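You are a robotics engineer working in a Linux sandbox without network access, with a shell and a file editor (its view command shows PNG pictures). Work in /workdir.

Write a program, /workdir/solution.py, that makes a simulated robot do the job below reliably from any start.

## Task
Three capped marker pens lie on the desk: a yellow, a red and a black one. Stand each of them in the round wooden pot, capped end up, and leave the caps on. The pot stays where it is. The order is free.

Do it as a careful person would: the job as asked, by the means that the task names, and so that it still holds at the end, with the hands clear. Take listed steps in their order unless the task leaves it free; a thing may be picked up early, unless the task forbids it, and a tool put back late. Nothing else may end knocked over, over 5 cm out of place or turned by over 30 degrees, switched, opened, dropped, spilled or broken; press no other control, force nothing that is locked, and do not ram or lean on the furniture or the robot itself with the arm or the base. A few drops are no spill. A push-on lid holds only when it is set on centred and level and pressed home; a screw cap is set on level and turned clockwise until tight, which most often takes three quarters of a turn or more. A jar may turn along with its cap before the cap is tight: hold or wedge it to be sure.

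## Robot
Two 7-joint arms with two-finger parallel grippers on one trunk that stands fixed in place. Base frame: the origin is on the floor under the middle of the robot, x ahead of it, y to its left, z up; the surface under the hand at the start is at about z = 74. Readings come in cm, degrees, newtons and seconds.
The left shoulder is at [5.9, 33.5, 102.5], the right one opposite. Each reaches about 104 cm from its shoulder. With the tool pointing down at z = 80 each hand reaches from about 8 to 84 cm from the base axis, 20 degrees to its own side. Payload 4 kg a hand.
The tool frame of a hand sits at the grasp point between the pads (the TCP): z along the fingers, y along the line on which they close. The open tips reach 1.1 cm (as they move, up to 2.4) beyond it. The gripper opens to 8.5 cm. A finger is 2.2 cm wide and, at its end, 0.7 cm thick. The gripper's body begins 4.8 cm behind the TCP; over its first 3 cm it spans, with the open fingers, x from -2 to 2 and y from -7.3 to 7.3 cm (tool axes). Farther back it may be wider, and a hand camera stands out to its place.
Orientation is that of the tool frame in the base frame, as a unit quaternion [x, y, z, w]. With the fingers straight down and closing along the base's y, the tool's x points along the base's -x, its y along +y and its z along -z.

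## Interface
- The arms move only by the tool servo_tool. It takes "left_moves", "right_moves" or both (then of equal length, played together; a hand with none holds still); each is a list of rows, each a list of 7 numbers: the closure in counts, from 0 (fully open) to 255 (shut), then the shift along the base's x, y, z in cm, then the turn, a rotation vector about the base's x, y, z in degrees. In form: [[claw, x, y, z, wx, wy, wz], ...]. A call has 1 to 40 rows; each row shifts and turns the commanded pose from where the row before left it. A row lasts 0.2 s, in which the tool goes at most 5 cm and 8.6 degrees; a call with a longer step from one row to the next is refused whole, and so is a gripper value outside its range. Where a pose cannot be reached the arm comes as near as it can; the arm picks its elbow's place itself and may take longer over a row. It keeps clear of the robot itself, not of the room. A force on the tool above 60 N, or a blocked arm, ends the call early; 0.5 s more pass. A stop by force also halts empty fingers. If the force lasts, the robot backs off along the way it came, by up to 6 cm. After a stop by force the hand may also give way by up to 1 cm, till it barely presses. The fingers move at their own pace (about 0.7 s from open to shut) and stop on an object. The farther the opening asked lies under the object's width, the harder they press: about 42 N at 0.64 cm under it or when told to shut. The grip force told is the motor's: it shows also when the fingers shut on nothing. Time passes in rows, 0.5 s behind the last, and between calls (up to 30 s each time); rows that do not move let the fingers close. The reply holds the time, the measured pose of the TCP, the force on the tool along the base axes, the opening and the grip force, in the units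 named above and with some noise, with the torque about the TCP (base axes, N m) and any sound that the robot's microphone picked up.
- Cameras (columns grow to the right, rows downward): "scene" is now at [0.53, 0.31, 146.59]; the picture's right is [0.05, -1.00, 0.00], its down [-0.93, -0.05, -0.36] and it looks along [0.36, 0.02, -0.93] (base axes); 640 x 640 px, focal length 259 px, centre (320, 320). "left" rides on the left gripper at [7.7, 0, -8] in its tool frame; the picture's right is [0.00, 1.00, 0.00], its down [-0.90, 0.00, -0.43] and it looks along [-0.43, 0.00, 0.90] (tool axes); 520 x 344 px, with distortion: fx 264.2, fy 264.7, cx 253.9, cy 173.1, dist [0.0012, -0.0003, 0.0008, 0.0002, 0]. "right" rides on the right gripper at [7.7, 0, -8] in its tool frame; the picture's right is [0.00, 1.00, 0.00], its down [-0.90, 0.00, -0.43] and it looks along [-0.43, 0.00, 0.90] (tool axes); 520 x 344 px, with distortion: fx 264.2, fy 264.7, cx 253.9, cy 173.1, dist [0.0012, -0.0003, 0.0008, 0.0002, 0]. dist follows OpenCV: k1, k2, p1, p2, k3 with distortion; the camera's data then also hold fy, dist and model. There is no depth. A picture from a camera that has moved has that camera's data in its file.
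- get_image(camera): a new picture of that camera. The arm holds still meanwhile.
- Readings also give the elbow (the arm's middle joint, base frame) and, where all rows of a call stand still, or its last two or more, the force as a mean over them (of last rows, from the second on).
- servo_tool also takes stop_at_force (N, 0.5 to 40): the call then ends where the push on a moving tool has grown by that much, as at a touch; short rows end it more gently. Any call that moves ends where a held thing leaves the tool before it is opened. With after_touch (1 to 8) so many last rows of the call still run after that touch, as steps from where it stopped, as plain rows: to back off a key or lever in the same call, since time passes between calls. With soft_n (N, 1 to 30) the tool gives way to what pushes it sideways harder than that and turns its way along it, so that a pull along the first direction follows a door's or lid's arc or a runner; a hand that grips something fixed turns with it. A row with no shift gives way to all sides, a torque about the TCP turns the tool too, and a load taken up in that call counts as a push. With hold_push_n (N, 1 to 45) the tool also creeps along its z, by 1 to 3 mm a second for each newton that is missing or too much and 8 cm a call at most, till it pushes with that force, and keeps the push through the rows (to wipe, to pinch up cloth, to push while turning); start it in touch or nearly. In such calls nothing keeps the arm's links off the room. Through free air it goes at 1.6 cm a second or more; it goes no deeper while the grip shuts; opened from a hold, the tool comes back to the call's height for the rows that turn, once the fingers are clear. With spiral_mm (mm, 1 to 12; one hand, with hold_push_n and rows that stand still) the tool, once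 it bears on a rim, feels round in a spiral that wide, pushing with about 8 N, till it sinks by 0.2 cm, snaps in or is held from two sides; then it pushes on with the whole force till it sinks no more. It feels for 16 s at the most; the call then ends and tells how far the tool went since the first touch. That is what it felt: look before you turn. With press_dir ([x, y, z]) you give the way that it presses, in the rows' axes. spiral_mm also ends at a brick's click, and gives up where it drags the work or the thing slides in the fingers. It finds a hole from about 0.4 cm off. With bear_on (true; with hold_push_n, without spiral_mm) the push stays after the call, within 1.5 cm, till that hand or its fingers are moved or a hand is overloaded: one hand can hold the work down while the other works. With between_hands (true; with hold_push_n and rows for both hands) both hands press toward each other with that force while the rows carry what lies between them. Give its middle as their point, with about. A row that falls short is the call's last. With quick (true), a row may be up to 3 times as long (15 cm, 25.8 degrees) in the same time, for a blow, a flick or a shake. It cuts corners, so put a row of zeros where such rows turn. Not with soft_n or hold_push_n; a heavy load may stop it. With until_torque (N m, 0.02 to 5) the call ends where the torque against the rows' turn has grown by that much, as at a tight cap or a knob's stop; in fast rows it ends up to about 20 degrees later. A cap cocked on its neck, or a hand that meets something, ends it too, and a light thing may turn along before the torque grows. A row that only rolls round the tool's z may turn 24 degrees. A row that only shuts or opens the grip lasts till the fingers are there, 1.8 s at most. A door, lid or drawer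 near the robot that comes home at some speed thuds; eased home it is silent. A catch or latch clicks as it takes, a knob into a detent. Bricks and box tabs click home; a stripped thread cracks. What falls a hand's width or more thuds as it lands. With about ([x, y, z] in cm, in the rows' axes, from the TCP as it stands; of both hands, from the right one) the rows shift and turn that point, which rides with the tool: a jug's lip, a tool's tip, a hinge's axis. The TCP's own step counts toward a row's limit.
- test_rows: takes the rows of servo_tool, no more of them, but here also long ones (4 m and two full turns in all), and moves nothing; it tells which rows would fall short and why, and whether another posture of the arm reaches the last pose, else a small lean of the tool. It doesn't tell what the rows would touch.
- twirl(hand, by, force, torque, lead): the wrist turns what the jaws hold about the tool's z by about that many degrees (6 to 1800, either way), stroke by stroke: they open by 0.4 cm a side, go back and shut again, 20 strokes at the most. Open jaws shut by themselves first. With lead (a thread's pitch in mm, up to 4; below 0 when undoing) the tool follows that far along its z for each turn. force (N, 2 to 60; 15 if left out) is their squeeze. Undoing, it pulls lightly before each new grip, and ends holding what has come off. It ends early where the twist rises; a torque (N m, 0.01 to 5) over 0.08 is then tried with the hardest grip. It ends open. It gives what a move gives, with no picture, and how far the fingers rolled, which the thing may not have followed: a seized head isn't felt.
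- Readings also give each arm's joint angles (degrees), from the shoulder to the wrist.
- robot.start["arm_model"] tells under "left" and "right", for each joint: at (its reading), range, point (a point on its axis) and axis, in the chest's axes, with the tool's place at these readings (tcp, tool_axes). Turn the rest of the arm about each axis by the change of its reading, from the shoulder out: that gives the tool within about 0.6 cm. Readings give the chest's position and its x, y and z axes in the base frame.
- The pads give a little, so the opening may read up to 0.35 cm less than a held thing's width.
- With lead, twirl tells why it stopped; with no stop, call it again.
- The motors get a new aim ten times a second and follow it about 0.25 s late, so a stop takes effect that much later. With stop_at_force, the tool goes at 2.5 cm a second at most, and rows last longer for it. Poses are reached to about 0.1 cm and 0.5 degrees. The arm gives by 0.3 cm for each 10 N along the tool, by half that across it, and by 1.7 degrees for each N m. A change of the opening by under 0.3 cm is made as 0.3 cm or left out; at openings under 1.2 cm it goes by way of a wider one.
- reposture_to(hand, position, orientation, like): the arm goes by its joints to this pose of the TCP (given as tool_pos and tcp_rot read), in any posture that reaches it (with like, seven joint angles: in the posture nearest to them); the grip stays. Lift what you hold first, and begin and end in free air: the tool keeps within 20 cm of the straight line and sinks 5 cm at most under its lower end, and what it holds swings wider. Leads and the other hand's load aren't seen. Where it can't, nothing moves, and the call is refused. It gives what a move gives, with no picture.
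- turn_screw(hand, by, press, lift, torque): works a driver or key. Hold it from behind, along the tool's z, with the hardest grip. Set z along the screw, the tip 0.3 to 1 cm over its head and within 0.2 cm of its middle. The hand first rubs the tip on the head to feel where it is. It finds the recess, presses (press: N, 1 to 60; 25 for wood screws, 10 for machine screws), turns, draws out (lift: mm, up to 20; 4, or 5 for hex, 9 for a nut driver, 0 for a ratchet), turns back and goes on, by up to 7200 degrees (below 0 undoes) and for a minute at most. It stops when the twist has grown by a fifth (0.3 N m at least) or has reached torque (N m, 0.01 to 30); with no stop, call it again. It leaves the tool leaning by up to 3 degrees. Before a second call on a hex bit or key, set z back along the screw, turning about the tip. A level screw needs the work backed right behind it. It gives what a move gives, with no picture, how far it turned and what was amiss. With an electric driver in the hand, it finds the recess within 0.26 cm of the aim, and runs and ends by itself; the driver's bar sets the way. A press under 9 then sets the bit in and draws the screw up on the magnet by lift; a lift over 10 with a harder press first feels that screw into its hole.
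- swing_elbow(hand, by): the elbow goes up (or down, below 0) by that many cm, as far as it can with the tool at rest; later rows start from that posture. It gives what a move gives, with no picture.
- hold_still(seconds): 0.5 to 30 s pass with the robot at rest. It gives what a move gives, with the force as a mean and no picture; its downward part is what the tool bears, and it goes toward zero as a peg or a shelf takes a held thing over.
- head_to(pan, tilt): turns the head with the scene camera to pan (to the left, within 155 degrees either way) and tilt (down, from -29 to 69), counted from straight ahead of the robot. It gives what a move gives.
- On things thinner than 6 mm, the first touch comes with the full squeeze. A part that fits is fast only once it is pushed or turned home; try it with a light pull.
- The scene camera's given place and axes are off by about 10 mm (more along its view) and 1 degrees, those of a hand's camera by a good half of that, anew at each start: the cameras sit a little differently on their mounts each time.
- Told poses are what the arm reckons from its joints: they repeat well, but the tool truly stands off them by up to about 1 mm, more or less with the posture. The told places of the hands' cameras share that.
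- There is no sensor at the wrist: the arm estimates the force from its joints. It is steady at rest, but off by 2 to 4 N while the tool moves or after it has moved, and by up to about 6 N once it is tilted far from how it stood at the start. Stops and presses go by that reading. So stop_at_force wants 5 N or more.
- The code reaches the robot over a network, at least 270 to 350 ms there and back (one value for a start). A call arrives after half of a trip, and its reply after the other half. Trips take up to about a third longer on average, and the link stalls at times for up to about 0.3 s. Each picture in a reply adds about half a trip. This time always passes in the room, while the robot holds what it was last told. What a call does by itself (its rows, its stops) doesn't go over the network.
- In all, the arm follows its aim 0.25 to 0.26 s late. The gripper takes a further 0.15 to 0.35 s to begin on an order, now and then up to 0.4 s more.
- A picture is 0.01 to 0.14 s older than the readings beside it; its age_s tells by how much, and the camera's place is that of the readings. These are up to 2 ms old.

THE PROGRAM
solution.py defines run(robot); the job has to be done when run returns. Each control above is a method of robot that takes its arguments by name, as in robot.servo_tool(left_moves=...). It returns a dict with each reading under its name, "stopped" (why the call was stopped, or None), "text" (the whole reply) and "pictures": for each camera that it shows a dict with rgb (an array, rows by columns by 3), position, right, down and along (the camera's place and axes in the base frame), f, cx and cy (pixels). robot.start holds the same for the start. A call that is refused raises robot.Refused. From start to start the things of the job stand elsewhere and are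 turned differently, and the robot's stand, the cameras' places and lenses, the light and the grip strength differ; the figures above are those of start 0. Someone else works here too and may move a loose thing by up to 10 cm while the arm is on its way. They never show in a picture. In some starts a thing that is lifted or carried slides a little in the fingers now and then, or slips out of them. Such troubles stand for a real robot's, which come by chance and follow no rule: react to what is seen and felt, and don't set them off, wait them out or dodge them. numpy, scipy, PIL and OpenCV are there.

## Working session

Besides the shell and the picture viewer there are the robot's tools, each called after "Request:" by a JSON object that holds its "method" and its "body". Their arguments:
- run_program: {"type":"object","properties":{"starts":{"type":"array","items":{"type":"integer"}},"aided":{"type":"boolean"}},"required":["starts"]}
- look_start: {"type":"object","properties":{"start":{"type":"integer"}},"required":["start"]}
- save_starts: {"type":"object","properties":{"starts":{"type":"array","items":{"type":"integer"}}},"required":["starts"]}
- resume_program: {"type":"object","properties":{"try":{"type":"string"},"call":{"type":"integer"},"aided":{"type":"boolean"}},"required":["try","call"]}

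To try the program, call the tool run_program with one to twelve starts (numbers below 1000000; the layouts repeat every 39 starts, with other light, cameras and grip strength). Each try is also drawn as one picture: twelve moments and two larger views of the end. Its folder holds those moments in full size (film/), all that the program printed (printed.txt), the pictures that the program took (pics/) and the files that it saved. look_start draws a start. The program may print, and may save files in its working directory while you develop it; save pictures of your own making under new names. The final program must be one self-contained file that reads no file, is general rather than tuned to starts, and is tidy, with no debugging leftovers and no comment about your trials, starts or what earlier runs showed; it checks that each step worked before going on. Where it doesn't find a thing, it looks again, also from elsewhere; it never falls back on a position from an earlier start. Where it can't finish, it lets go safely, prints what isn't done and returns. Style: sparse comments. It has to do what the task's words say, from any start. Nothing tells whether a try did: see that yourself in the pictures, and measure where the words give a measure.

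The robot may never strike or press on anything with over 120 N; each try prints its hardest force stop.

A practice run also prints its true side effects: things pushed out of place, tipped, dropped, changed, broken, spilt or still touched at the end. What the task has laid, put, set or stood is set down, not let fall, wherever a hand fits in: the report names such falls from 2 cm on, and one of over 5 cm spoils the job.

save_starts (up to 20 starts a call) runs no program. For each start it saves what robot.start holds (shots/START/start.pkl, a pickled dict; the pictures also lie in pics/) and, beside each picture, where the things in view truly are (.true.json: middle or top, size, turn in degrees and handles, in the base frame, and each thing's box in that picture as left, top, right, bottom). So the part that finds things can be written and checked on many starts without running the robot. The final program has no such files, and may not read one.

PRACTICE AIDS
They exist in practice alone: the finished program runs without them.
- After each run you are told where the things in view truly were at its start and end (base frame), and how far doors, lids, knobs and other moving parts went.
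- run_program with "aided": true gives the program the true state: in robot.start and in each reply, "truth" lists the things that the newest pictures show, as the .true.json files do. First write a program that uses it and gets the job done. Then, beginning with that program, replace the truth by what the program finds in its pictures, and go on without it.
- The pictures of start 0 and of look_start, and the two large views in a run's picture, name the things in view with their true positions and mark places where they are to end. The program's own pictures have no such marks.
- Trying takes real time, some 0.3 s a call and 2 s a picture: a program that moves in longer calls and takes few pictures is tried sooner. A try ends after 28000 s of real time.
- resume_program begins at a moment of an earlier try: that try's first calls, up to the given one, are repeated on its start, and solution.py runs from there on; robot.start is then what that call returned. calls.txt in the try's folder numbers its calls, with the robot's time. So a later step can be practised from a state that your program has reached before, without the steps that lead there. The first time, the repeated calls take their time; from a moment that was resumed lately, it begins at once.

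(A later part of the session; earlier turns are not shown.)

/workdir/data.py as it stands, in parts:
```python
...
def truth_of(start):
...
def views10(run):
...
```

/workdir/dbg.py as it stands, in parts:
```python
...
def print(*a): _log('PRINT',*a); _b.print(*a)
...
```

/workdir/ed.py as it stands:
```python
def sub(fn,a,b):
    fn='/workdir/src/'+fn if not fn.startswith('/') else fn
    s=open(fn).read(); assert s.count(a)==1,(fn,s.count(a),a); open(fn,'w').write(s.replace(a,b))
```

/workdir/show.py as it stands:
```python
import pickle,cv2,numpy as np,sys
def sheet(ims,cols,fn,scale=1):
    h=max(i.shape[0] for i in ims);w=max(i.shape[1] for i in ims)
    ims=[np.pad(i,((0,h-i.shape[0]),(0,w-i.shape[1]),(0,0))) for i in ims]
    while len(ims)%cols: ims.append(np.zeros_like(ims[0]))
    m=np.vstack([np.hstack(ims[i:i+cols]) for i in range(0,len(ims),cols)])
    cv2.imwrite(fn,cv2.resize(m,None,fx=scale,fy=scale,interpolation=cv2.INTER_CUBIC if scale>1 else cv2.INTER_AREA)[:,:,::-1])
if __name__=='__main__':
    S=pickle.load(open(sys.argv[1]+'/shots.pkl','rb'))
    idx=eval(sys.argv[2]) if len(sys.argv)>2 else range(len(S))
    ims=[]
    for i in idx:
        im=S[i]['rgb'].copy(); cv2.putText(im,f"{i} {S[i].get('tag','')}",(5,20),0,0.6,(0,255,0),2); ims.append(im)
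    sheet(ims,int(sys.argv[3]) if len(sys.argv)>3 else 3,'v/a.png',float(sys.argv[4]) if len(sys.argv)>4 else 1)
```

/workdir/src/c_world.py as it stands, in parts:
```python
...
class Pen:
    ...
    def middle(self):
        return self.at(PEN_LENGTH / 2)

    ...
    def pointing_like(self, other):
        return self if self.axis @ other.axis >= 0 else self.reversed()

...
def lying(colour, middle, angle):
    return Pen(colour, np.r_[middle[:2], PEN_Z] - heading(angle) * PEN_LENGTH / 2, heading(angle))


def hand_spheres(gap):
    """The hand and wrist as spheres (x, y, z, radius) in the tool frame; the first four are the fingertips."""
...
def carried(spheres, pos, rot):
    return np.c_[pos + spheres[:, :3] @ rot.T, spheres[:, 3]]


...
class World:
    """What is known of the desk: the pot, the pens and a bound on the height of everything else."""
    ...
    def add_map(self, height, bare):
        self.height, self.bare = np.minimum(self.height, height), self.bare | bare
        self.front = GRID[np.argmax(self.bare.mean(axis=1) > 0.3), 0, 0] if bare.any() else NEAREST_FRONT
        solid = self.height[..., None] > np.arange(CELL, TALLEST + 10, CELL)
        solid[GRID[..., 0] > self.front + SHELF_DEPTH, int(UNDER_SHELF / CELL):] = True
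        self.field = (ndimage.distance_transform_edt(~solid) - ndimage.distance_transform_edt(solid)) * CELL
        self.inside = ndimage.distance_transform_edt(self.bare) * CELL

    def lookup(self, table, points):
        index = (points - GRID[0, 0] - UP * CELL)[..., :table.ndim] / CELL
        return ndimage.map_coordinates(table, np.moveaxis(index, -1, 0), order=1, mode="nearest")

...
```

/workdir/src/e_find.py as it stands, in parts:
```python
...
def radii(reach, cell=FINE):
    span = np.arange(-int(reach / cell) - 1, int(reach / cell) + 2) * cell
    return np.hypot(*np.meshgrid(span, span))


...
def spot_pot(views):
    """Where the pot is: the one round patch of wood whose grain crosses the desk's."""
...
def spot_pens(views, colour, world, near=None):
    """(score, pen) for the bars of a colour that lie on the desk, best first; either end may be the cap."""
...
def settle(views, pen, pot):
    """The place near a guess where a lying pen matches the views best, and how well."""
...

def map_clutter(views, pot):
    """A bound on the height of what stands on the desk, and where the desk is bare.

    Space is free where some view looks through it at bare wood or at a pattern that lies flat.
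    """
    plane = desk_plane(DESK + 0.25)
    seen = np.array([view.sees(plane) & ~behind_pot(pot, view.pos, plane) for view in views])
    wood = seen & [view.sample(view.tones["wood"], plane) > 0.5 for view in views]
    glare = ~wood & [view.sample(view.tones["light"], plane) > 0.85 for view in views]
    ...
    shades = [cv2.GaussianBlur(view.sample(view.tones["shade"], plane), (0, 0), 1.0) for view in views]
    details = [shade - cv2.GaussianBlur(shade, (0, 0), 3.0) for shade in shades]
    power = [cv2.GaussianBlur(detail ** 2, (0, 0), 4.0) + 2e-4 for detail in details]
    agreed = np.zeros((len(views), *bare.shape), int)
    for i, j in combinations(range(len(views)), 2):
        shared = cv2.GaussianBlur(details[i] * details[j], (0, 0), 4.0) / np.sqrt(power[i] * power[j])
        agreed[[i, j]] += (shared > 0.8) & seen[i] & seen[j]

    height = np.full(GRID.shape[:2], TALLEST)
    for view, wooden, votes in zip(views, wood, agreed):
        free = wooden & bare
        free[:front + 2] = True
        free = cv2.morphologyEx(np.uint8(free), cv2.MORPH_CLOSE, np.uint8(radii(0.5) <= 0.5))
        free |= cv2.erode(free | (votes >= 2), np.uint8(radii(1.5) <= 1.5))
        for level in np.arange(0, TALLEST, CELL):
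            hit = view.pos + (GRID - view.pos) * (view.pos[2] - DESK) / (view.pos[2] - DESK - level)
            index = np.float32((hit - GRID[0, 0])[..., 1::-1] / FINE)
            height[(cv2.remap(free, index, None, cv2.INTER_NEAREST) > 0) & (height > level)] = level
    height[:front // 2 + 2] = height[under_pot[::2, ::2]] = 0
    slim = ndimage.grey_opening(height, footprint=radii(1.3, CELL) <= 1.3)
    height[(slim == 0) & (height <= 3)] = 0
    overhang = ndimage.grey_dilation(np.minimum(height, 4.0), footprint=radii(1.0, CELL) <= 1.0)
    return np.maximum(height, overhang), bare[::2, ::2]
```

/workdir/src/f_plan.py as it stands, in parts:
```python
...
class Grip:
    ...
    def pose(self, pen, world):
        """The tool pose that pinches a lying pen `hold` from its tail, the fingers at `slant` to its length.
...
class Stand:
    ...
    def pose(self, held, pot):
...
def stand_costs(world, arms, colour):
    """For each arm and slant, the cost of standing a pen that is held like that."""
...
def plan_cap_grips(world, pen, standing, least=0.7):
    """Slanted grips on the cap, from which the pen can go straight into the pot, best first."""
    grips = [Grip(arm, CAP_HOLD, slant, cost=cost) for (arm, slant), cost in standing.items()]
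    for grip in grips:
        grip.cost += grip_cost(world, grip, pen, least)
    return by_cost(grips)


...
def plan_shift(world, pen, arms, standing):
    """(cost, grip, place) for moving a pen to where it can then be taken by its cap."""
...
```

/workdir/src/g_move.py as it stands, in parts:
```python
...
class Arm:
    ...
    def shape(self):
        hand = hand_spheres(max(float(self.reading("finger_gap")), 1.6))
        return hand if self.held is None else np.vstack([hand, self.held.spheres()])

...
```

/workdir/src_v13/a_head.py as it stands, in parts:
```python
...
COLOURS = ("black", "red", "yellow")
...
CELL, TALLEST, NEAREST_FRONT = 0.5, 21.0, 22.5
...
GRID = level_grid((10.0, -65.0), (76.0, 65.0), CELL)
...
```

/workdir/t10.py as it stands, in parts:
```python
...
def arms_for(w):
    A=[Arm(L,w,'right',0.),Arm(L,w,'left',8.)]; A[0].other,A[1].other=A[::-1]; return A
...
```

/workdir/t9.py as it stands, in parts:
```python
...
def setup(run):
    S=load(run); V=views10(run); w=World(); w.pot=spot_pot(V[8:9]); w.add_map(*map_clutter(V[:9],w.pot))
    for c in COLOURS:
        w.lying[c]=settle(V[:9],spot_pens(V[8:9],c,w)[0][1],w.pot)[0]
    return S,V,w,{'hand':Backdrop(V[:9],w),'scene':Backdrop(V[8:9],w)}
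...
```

```bash
cd /workdir && python3 - <<'E'
import cv2,numpy as np
from show import sheet
ims=[]
for n in('059_right','065_scene','076_scene','079_right','082_right','121_right','124_right','202_right'):
    im=cv2.imread(f'runs/019_start307/pics/{n}.png')[:,:,::-1]
    im=cv2.resize(im[230:370,235:395],None,fx=2.4,fy=2.4,interpolation=cv2.INTER_CUBIC) if 'scene' in n else im[:336,70:454]
    im=im.copy(); cv2.putText(im,n,(4,18),0,0.6,(0,255,0),2); ims.append(im)
sheet(ims,4,'v/a.png',1)
E
sed -n '48,66p' runs/019_start307/calls.txt | tr '\n' ';'; echo; grep -A22 'pick.*yellow' runs/020_start308/log.txt | grep -v -e pot_unm -e cap_step -e 'lower ->' | cut -c1-170 | head -44
```

```text
48 116.3 s test_rows;49 118.1 s servo_tool;50 118.5 s get_image;51 119.7 s servo_tool;52 124.3 s servo_tool;53 128.8 s servo_tool;54 130.2 s servo_tool;55 132.4 s servo_tool;56 133.8 s servo_tool;57 140.1 s reposture_to;58 142.0 s reposture_to;59 142.3 s get_image;60 147.3 s reposture_to;61 149.2 s reposture_to;62 149.6 s get_image;63 160.5 s reposture_to;64 160.8 s get_image;65 163.3 s servo_tool;66 167.1 s reposture_to;
 164.0 pick  Grip(right 7 90 False c=0.0) Pen(yellow mid=[34.9  14.78 74.75] b=-90 up=-0 cap=True)
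 174.0    measure_pen V22 Pen(yellow mid=[34.9  14.78 74.75] b=-90 up=-0 cap=True)  -> Pen(yellow mid=[34.87 14.82 74.75] b=-90 up=0 cap=True) 
 181.9       carry gap 1.40 f 35 tail [34.9  21.84 76.12] cap [34.89  7.84 76.12] rows 1
 181.9 lay  Grip(right 7 90 False c=0.0) Pen(yellow mid=[34.9  30.78 74.75] b=-75 up=0 cap=True)
 184.8       carry gap 1.40 f 35 tail [33.13 37.57 76.14] cap [36.65 24.02 76.2 ] rows 8
 187.1       carry gap 1.40 f 35 tail [33.17 37.59 74.71] cap [36.69 24.04 74.73] rows 7
 211.1    measure_pen V24 Pen(yellow mid=[34.75 31.25 74.75] b=-76 up=-0 cap=True)  16 -> Pen(yellow mid=[34.75 30.91 74.75] b=-75 up=0 cap=True) 
 211.1 pick  Grip(right 11.8 55 False c=0.2) Pen(yellow mid=[34.75 30.91 74.75] b=-75 up=0 cap=True)
 218.8    measure_pen V26 Pen(yellow mid=[34.75 30.91 74.75] b=-75 up=0 cap=True)  -> Pen(yellow mid=[34.72 30.99 74.75] b=-75 up=0 cap=True) 
 227.1       carry gap 1.60 f 35 tail [32.82 37.7  76.2 ] cap [36.51 24.2  76.2 ] rows 1
 228.5       carry gap 1.60 f 34 tail [32.86 37.71 77.23] cap [36.51 24.19 77.23] rows 1
 236.8       carry gap 1.60 f 35 tail [37.59 34.51 76.79] cap [35.95 33.51 90.66] rows 35
 236.8    held 28 27 like 0.35 0.14 same
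 244.4       carry gap 1.60 f 35 tail [41.84  4.53 91.49] cap [ 40.12   3.51 105.35] rows 25
 244.4 put_in  right Stand(90 210 c=0.1)
 246.0       carry gap 1.60 f 35 tail [41.81  4.41 91.49] cap [ 40.1    3.51 105.35] rows 1
 252.5       carry gap 1.60 f 35 tail [41.8   4.35 77.49] cap [40.1   3.43 91.36] rows 28
 257.2    ! servo_tool stopped in row 20 (right hand): the force on the tool changed by as much as [] [array([40.29,  1.65, 87.4 ])] [array([ 0.6, -0.4,  1.1])]
 257.2       carry gap 1.60 f 34 tail [41.69  4.53 75.21] cap [40.09  3.49 89.08] rows 20
 280.4    fit_pot [V31] [42.75  5.   74.  ] -> [42.95  5.   74.  ] 
 284.1    spot_potted [V31, V32] red [42.95  5.   74.  ] -> Pen(red mid=[44.12  7.73 82.14] b=67 up=74 cap=True) 
```

View /workdir/v/a.png

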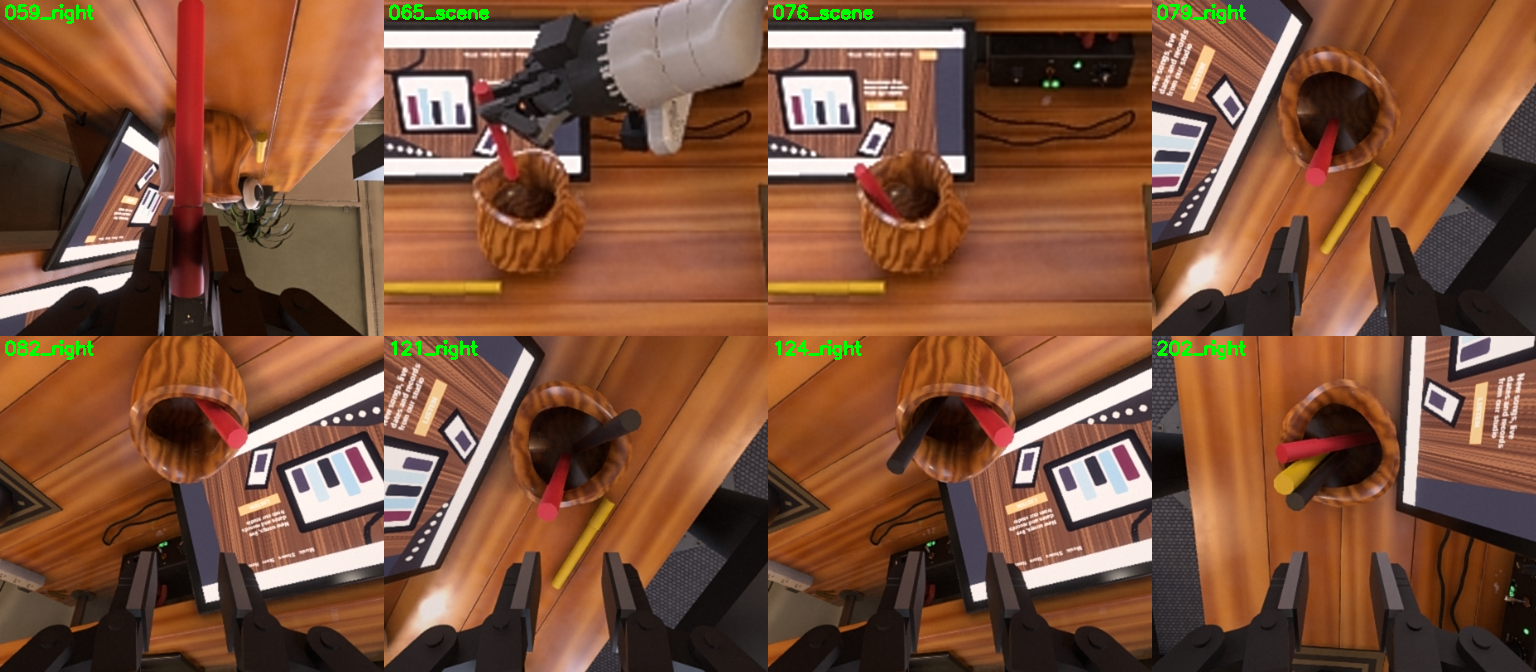

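```bash
cd /workdir && python3 - <<'E'
import cv2,numpy as np
from show import sheet
ims=[]
for n in('150_right','166_scene','167_right','174_scene','185_scene','186_right','191_scene','200_scene'):
    im=cv2.imread(f'runs/019_start307/pics/{n}.png')[:,:,::-1]
    im=cv2.resize(im[230:370,185:345],None,fx=2.4,fy=2.4,interpolation=cv2.INTER_CUBIC) if 'scene' in n else im[:336,70:454]
    im=im.copy(); cv2.putText(im,n,(4,18),0,0.6,(0,255,0),2); ims.append(im)
sheet(ims,4,'v/a.png',1)
E
sed -n '125,170p' runs/019_start307/calls.txt | tr '\n' ';'
```

```text
125 296.2 s get_image;126 298.0 s servo_tool;127 299.6 s servo_tool;128 301.4 s servo_tool;129 303.1 s servo_tool;130 304.1 s servo_tool;131 305.8 s servo_tool;132 306.1 s test_rows;133 309.1 s servo_tool;134 309.4 s test_rows;135 311.2 s servo_tool;136 311.5 s test_rows;137 313.3 s servo_tool;138 313.6 s test_rows;139 316.5 s servo_tool;140 316.8 s get_image;141 317.2 s get_image;142 317.8 s test_rows;143 321.6 s servo_tool;144 321.9 s test_rows;145 324.8 s servo_tool;146 325.1 s test_rows;147 327.0 s servo_tool;148 327.4 s get_image;149 328.6 s servo_tool;150 335.0 s servo_tool;151 339.8 s servo_tool;152 343.3 s servo_tool;153 345.5 s servo_tool;154 345.9 s test_rows;155 354.7 s servo_tool;156 355.1 s test_rows;157 360.7 s servo_tool;158 361.0 s get_image;159 361.5 s get_image;160 362.0 s test_rows;161 365.8 s servo_tool;162 366.1 s test_rows;163 367.9 s servo_tool;164 368.3 s get_image;165 369.5 s servo_tool;166 375.9 s servo_tool;167 380.5 s servo_tool;168 382.0 s servo_tool;169 384.0 s servo_tool;170 385.4 s servo_tool;
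```

View /workdir/v/a.png

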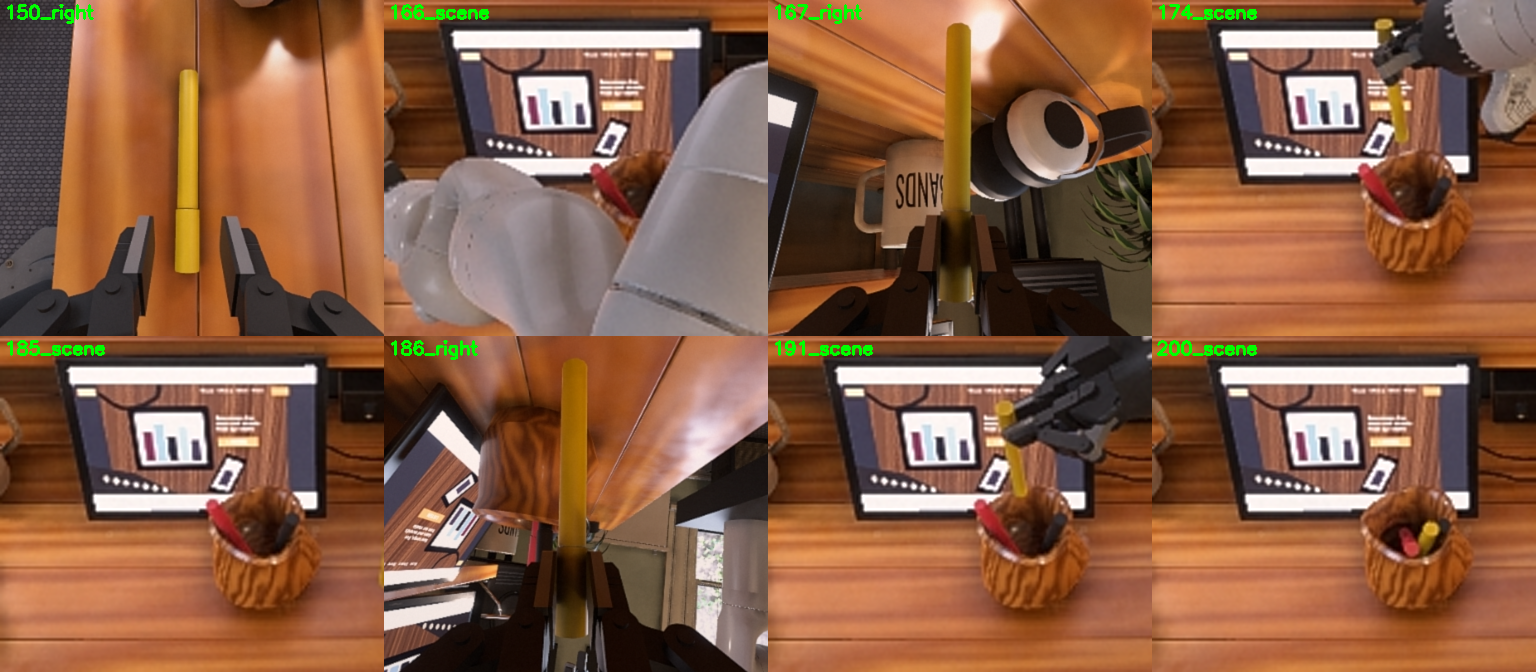

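```bash
cd /workdir && cat > t22.py <<'E'
exec(open('t10.py').read().split("def one")[0])
S,V,w,B=setup('020_start308'); A=arms_for(w)
last=None
for i,p in enumerate(S):
    for t in p['state'].get('truth',[]):
        if t['name']=='headphones' and t['centre']!=last: print(i,p['state']['time_s'],t); last=t['centre']
np.set_printoptions(linewidth=250)
print(GRID[0,190:240:2,1].astype(int))
for x in range(28,52,2): print(x,w.height[(x-10)*2,190:240:2].astype(int))
w.lying={}
pl=lying('yellow',[34.9,30.78],-75); pos,rot=Grip(A[0],7,90).pose(pl,w); H=carried(hand_spheres(3.2),pos,rot)
g=w.lookup(w.field,H[:,:3])-H[:,3]; o=np.argsort(g)[:3]; print(np.c_[H[o],g[o]])
sheet([V[i].rgb for i in (24,26,28,6)],2,'v/a.png',1.2)
E
python3 t22.py; grep -h -A1 '   ! servo_tool stopped in row' runs/0{15,16,17,20}*/log.txt | grep 'carry gap' | awk '{for(i=1;i<=NF;i++) if($i=="cap"){t=$(i-1); sub(/\]/,"",t); if(t=="") t=$(i-2); c=$(NF-2); print t}}' | sort -n | awk '$1>74.9 && $1<77' | tr '\n' ' '
```

```text
0 7.7 {'name': 'headphones', 'centre': [39.1, 51.5, 78.6], 'size': [15.8, 21.9, 9.2], 'yaw': -160.0, 'tilt': 0, 'foot_top_z': [73.9, 83.2]}
27 236.8 {'name': 'headphones', 'centre': [39.2, 51.7, 78.6], 'size': [15.8, 21.9, 9.2], 'yaw': -160.0, 'tilt': 0, 'foot_top_z': [73.9, 83.2]}
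[30 31 32 33 34 35 36 37 38 39 40 41 42 43 44 45 46 47 48 49 50 51 52 53 54]
28 [0 0 0 0 0 0 0 0 0 0 0 0 0 0 0 0 0 0 0 0 0 0 0 0 0]
30 [0 0 0 0 0 0 0 0 0 0 0 0 0 0 0 0 0 0 0 0 0 0 0 0 0]
32 [ 0  0  0  0  0  0  0  0  0  0  0  0  0  0  0  0  0  0  0  0  0  0  4 21 21]
34 [ 0  0  0  0  0  0  0  0  0  0  0  0  0  0  0  0  0  4  4  4  4 15 21 21 21]
36 [ 0  0  0  0  0  0  0  0  0  0  0  0  0  4 21 20 19 18 17 16 15 14 13 12 11]
38 [ 0  0  0  0  0  0  0  0  0  0  0  0  0  4 19 19 18 17 17 16 14 13 12 11 10]
40 [ 0  0  0  0  0  0  0  0  0  0  0  0  4 13 13 12 12 16 15 14 14 13 12 11  9]
42 [ 0  0  0  0  0  0  0  0  0  0  0  0  0  4 13 11 11 10 10  9  9 11 11 10 10]
44 [ 0  0  0  0  0  0  0  0  0  0  0  0  0  0  4 11 11 10 10  8  8  7  7  6  6]
46 [0 0 0 0 0 0 0 0 0 0 0 0 0 0 4 9 9 9 9 8 8 7 6 5 5]
48 [0 0 0 0 0 0 0 0 0 0 0 0 0 0 0 4 7 7 7 6 6 6 6 6 5]
50 [0 0 0 0 0 0 0 0 0 0 0 0 0 0 0 0 0 4 4 4 4 4 4 4 4]
[[32.78 38.7  85.6   2.1   3.98]
 [36.32 37.06 91.    2.2   4.24]
 [33.42 36.29 91.    2.2   5.64]]
74.97 74.97 75. 75. 75. 75.04 75.08 75.08 75.08 75.11 75.12 75.14 75.14 75.15 75.15 75.15 75.16 75.16 75.16 75.17 75.17 75.17 75.18 75.18 75.18 75.19 75.2 75.21 75.21 75.22 75.22 75.23 75.23 75.23 75.23 75.24 75.24 75.25 75.25 75.26 75.26 75.26 75.27 75.27 75.27 75.27 75.28 75.28 75.29 75.3 75.34 75.34 75.37 75.38 75.4 75.43 75.44 75.77 75.8 76.11 76.2 76.42 76.5 76.5 
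```

View /workdir/v/a.png

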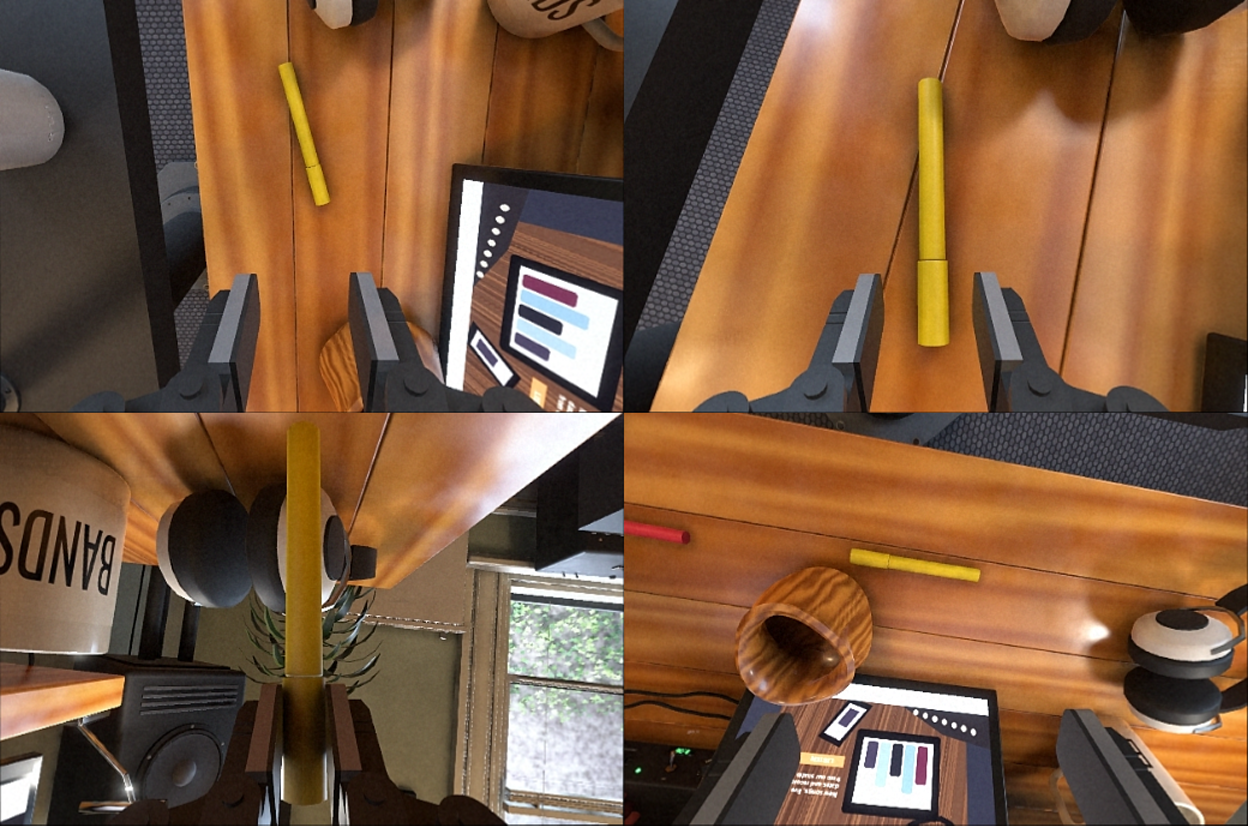

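```bash
cd /workdir && python3 - <<'E'
from ed import sub
sub('e_find.py','''    height = np.full(GRID.shape[:2], TALLEST)
    for view, wooden''','''    levels = np.arange(0, TALLEST, CELL)
    empty = np.zeros((*GRID.shape[:2], len(levels)), bool)
    for view, wooden''')
sub('e_find.py','''        for level in np.arange(0, TALLEST, CELL):
''','''        for i, level in enumerate(levels):
''')
sub('e_find.py','''            height[(cv2.remap(free, index, None, cv2.INTER_NEAREST) > 0) & (height > level)] = level
    height[:front // 2 + 2] = height[under_pot[::2, ::2]] = 0
''','''            empty[..., i] |= cv2.remap(free, index, None, cv2.INTER_NEAREST) > 0
    empty[:front // 2 + 2] = empty[under_pot[::2, ::2]] = True
    height = np.where(empty, levels, TALLEST).min(axis=-1)
''')
sub('e_find.py','''    overhang = ndimage.grey_dilation(np.minimum(height, 4.0), footprint=radii(1.0, CELL) <= 1.0)
    return np.maximum(height, overhang), bare[::2, ::2]
''','''    skirt = ndimage.grey_dilation(np.minimum(height, 4.0), footprint=radii(1.0, CELL) <= 1.0)
    beside = ndimage.grey_dilation(np.minimum(slim, 8.0), footprint=radii(3.0, CELL) <= 3.0)
    overhang = np.where(~empty & (levels < beside[..., None]), levels + CELL, 0).max(axis=-1)
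    return np.max([height, skirt, overhang], axis=0), bare[::2, ::2]
''')
E
cat > t23.py <<'E'
exec(open('t10.py').read().split("def one")[0])
new=map_clutter; s=open('src_v13/e_find.py').read(); exec(s[s.index('def map_clutter'):]); old=map_clutter
ims=[]
for run in sys.argv[1:]:
    V=views10(run)[:9]; pot=spot_pot(V[8:9]); off=truth_of(int(run.split('start')[1]))[2]
    for name,f in(('old',old),('new',new)):
        w=World(); w.pot=pot; w.add_map(*f(V,pot)); A=arms_for(w)
        for c in COLOURS:
            p=settle(V[:9],spot_pens(V[8:9],c,w)[0][1],w.pot)[0]; w.lying[c]=p.pointing_like(lying(c,pot,-90))
        tip=np.array([[40.,40.6,78.6],[40,41.8,81.6]])+off*[1,1,0]
        txt=''
        for c in COLOURS:
            st=stand_costs(w,A,c); g=plan_cap_grips(w,w.lying[c],st); txt+=f' {c} cap {g[0].cost if g else 99:.1f}'
            if not g or g[0].cost>8: r=plan_shift(w,w.lying[c],A,st); txt+=f' shift {r[0]:.1f} {r[2].middle[:2].round() if r[2] else ""}'
        print(run,name,'field at cup',w.lookup(w.field,tip).round(1),'stand %.1f'%min(st.values()),txt,flush=True)
        im=np.uint8(np.clip(w.height/12,0,1)*255)[::-1,::-1]; ims.append(np.dstack([im]*3)[10:115])
sheet(ims,4,'v/a.png',1.4)
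E
python3 t23.py 020_start308 020_start307 017_start235 017_start238 016_start205 016_start217 014_start156 014_start161
```

```text
020_start308 old field at cup [1.8 1.2] stand 0.1  black cap 99.0 shift 10.3 [30. -2.] red cap 1.7 yellow cap 99.0 shift 2.2 [35. 31.]
020_start308 new field at cup [-0.8 -0.3] stand 0.1  black cap 99.0 shift 10.3 [30. -2.] red cap 1.8 yellow cap 99.0 shift 2.2 [35. 31.]
020_start307 old field at cup [2.2 1.7] stand 0.3  black cap 2.1 red cap 0.6 yellow cap 99.0 shift 2.3 [38. 29.]
020_start307 new field at cup [-0.5 -0.3] stand 0.3  black cap 2.1 red cap 1.4 yellow cap 99.0 shift 2.3 [38. 29.]
017_start235 old field at cup [1.8 1.2] stand 0.1  black cap 1.7 red cap 0.5 yellow cap 99.0 shift 0.9 [42. 25.]
017_start235 new field at cup [-0.6 -0.3] stand 0.1  black cap 1.7 red cap 0.8 yellow cap 99.0 shift 1.0 [40. 25.]
017_start238 old field at cup [1.8 1.2] stand 0.0  black cap 99.0 shift 5.6 [35. -7.] red cap 0.3 yellow cap 0.2
017_start238 new field at cup [-0.8 -0.3] stand 0.0  black cap 99.0 shift 5.6 [35. -7.] red cap 0.4 yellow cap 0.2
016_start205 old field at cup [1.7 1.2] stand 0.1  black cap 0.8 red cap 0.1 yellow cap 99.0 shift 1.1 [38. 20.]
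016_start205 new field at cup [-0.6 -0.3] stand 0.1  black cap 0.8 red cap 0.6 yellow cap 99.0 shift 1.1 [38. 20.]
016_start217 old field at cup [1.5 0.9] stand 0.1  black cap 2.0 red cap 0.8 yellow cap 99.0 shift 2.0 [33. 24.]
016_start217 new field at cup [-0.8 -0.3] stand 0.1  black cap 2.0 red cap 1.5 yellow cap 99.0 shift 2.0 [33. 24.]
014_start156 old field at cup [1.8 1.2] stand 0.2  black cap 99.0 shift inf  red cap 1.9 yellow cap 99.0 shift 1.3 [39. 25.]
014_start156 new field at cup [-0.8 -0.3] stand 0.2  black cap 99.0 shift inf  red cap 2.0 yellow cap 99.0 shift 1.4 [35. 27.]
014_start161 old field at cup [1.5 0.9] stand 0.0  black cap 0.3 red cap 0.4 yellow cap 99.0 shift 1.2 [43. 25.]
014_start161 new field at cup [-1.1 -0.3] stand 0.0  black cap 0.3 red cap 3.5 yellow cap 99.0 shift 1.2 [43. 25.]
```

View /workdir/v/a.png

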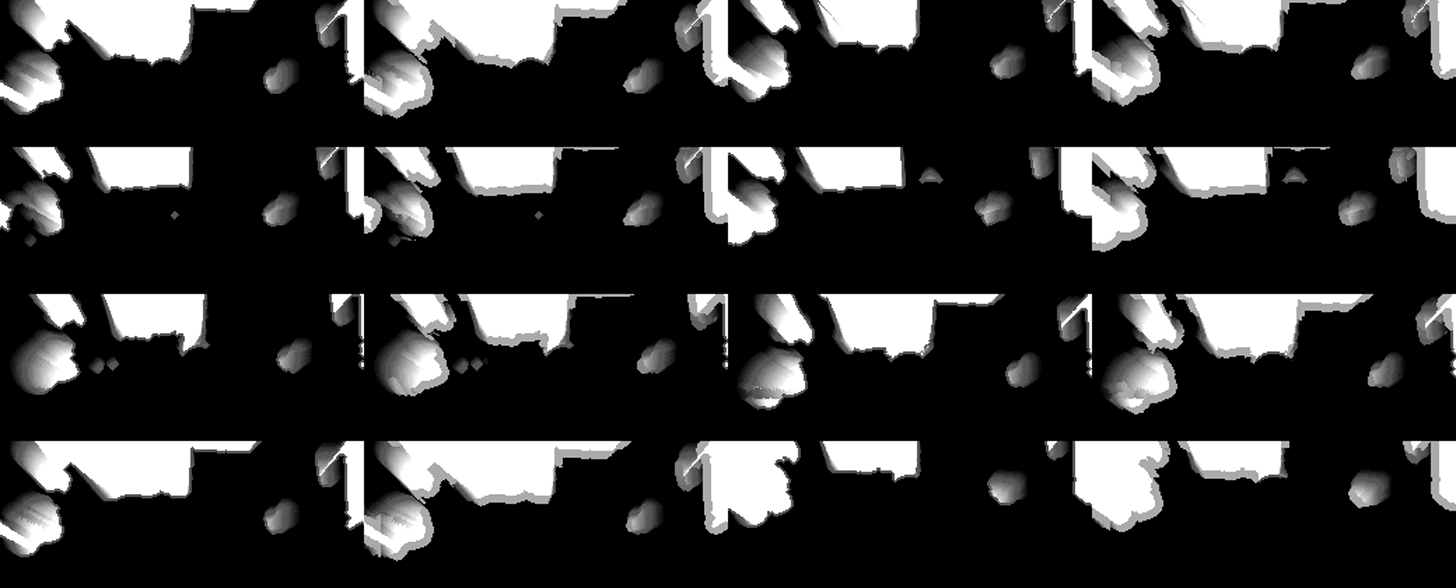

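```bash
cd /workdir && ls && cat build.sh && wc -l src/* && cat src/a_head.py src/b_arm.py
```

```text
__pycache__
aid.py
base.py
build.sh
data.py
dbg.py
dev.py
ed.py
ends.py
exp1.py
exp2.py
exp3.py
final_v1.py
kin.py
kin2.py
last.py
lg.sh
mont.py
old_upright.py
pics
runs
shots
show.py
solution.py
src
src_old
src_v12
src_v13
start0
t1.py
t10.py
t11.py
t12.py
t13.py
t14.py
t15.py
t16.py
t17.py
t18.py
t19.py
t2.py
t20.py
t21.py
t22.py
t23.py
t3.py
t4.py
t5.py
t6.py
t7.py
t8.py
t9.py
tab.py
v
x_mat.py
x_pot.py
x_rim.py
x_slip.py
#!/bin/sh
cd /workdir
if [ "$1" = final ]; then cat src/[a-y]_*.py > solution.py; else cat src/[a-y]_*.py dbg.py $1 > solution.py; fi
python3 -m pyflakes solution.py 2>/dev/null; python3 -m py_compile solution.py
   94 src/a_head.py
   74 src/b_arm.py
  129 src/c_world.py
  117 src/d_view.py
  274 src/e_find.py
  229 src/f_plan.py
  195 src/g_move.py
   75 src/h_eyes.py
  289 src/i_job.py
 1476 total
"""Stand the three capped marker pens in the wooden pot, capped end up.

Lengths are in cm and angles in degrees, in the robot's base frame unless named otherwise.
"""
import warnings
from collections import Counter
from contextlib import suppress
from dataclasses import dataclass, replace
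from functools import cached_property
from itertools import combinations, product

import cv2
import numpy as np
from scipy import ndimage
from scipy.optimize import least_squares
from scipy.spatial.transform import Rotation

warnings.filterwarnings("ignore", message="Gimbal lock|All-NaN")

PIXEL_OFFSET = 0.5
HEAD = (0.0, 58.0)
OPEN_GAP, GAP_PER_COUNT = 8.68, 0.0344
DESK = 74.0
UP = np.array([0.0, 0.0, 1.0])

COLOURS = ("black", "red", "yellow")
PEN_LENGTH, CAP_LENGTH = 14.0, 4.0
BODY_RADIUS, CAP_RADIUS = 0.67, 0.8
PEN_Z, PEN_SPHERES = DESK + 0.75, 10

POT_FLOOR, POT_TOP = DESK + 1.2, DESK + 10.3
POT_BELLY, POT_RIM = 6.7, 5.6


def unit(v):
    v = np.asarray(v, float)
    return v / np.linalg.norm(v, axis=-1, keepdims=True)


def heading(angle):
    return np.array([np.cos(np.radians(angle)), np.sin(np.radians(angle)), 0.0])


def bearing(v):
    return np.degrees(np.arctan2(v[1], v[0]))


def wrap(angle):
    return (angle + 180.0) % 360.0 - 180.0


def ramp(value, nought, one):
    return np.clip((value - nought) / (one - nought), 0, 1)


def turn(vector):
    return Rotation.from_rotvec(vector, degrees=True).as_matrix()


def turn_between(start, end):
    return Rotation.from_matrix(end @ start.T).as_rotvec(degrees=True)


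def attitude(lean, toward, roll=0.0):
    """Tool axes with the fingers leaning from straight down toward a bearing; unrolled, the camera is underneath."""
    down = np.diag([-1.0, 1.0, -1.0])
    return turn(UP * toward) @ turn([0.0, -lean, 0.0]) @ down @ turn(UP * roll)


def level_grid(low, high, cell, z=DESK):
    """Points of a level rectangle, rows along x and columns along y."""
    x, y = np.meshgrid(np.arange(low[0], high[0], cell), np.arange(low[1], high[1], cell), indexing="ij")
    return np.stack([x, y, np.full_like(x, z)], axis=-1)


CELL, TALLEST, NEAREST_FRONT = 0.5, 21.0, 22.5
SHELF_DEPTH, UNDER_SHELF = 35.5, 12.0
GRID = level_grid((10.0, -65.0), (76.0, 65.0), CELL)


class Trouble(Exception):
    """A step did not work out; the job goes on from a fresh look at the desk."""


class Lost(Trouble):
    """Something cannot be found; the job goes on from a new survey of the desk."""


class NoWay(Trouble):
    """An arm cannot get to a pose."""


class Refusal(Trouble):
    """The robot has refused a call."""


class Kinematics:
    """One arm's geometry, from the model that the robot reports."""

    def __init__(self, start, side):
        model = start["arm_model"][side]
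        origin, axes = np.array(start["chest position"]), np.array(start["chest axes"])
        self.at = np.array(model["at"])
        self.low, self.high = np.array(model["range"]).T
        self.points = origin + np.array(model["point"]) @ axes
        self.axes = unit(np.array(model["axis"]) @ axes)
        self.tcp = origin + np.array(model["tcp"]) @ axes
        self.rot = Rotation.from_matrix((np.array(model["tool_axes"]) @ axes).T).as_matrix()
        self.outward = np.sign(self.points[1, 1])
        tcp, self.rot_zero, points, axes = self.forward(np.zeros(7))
        self.signs = np.sign(axes.sum(axis=1))
        self.shoulder = points[1]
        self.upper, self.fore, self.hand = np.diff([*points[1::2, 2], tcp[2]])

    def forward(self, joints):
        """TCP, tool axes, and each joint's place and axis."""
        steps = turn(self.axes * (joints - self.at)[:, None])
        rot, shift, points, axes = np.eye(3), np.zeros(3), [], []
        for step, point, axis in zip(steps, self.points, self.axes):
            points.append(rot @ point + shift)
            axes.append(rot @ axis)
            rot = rot @ step
            shift = points[-1] - rot @ point
        return rot @ self.tcp + shift, rot @ self.rot, np.array(points), np.array(axes)

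    def refine(self, joints, pos, rot):
        """The joint angles next to these that reach the pose."""
        for _ in range(40):
            tcp, axes_now, points, axes = self.forward(joints)
            error = np.r_[(pos - tcp) / 30, np.radians(turn_between(axes_now, rot))]
            if np.linalg.norm(error) < 5e-4:
                return joints
            jac = np.vstack([np.cross(axes, tcp - points).T / 30, axes.T])
            step = jac.T @ np.linalg.solve(jac @ jac.T + 1e-3 * np.eye(6), error)
            joints = joints + np.degrees(step) * min(1.0, 0.25 / np.abs(step).max())
        return None

    def room(self, joints):
        return np.minimum(joints - self.low, self.high - joints).min(axis=-1)

    def postures(self, pos, rot, near=None):
        """(cost, joints) of the elbow-up postures that reach a pose, best first."""
        wrist = pos - self.hand * rot[:, 2]
        span = np.linalg.norm(wrist - self.shoulder)
        if span > self.upper + self.fore - 1.5 or span < 15:
            return []
        line = (wrist - self.shoulder) / span
        along = (span ** 2 + self.upper ** 2 - self.fore ** 2) / (2 * span)
        top = unit(UP - line * line[2])
        side = np.cross(top, line) * self.outward
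        swivel = np.arange(-40.0, 61.0, 10.0)
        ring = np.outer(np.cos(np.radians(swivel)), top) + np.outer(np.sin(np.radians(swivel)), side)
        elbow = self.shoulder + along * line + np.sqrt(self.upper ** 2 - along ** 2) * ring
        upper, fore = unit(elbow - self.shoulder), unit(wrist - elbow)
        hinge = unit(np.cross(upper, fore))
        first = np.stack([np.cross(hinge, upper), hinge, upper], axis=2)
        rest = np.stack([np.cross(hinge, fore), hinge, fore], axis=1) @ rot @ self.rot_zero.T
        joints = self.signs * np.c_[Rotation.from_matrix(first).as_euler("ZYZ", degrees=True),
                                    np.degrees(np.arccos((upper * fore).sum(axis=1))),
                                    Rotation.from_matrix(rest).as_euler("ZYZ", degrees=True)]
        room = self.room(joints)
        cost = (((swivel - 10) / 40) ** 2 + (np.maximum(0, 20 - room) / 12) ** 2
                + (np.maximum(0, 30 - joints[:, 5]) / 12) ** 2 + (np.maximum(0, 20 - joints[:, 1]) / 10) ** 2)
        if near is not None:
            cost += ((joints - near) ** 2).sum(axis=1) / 150 ** 2
        beside = elbow[:, 1] * self.outward
        fine = (room > 5) & (beside < 62) & (np.hypot(elbow[:, 0], elbow[:, 1]) > 22) & (elbow[:, 2] > DESK + 35)
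        return [(cost[i], joints[i]) for i in np.argsort(cost) if fine[i]]
```

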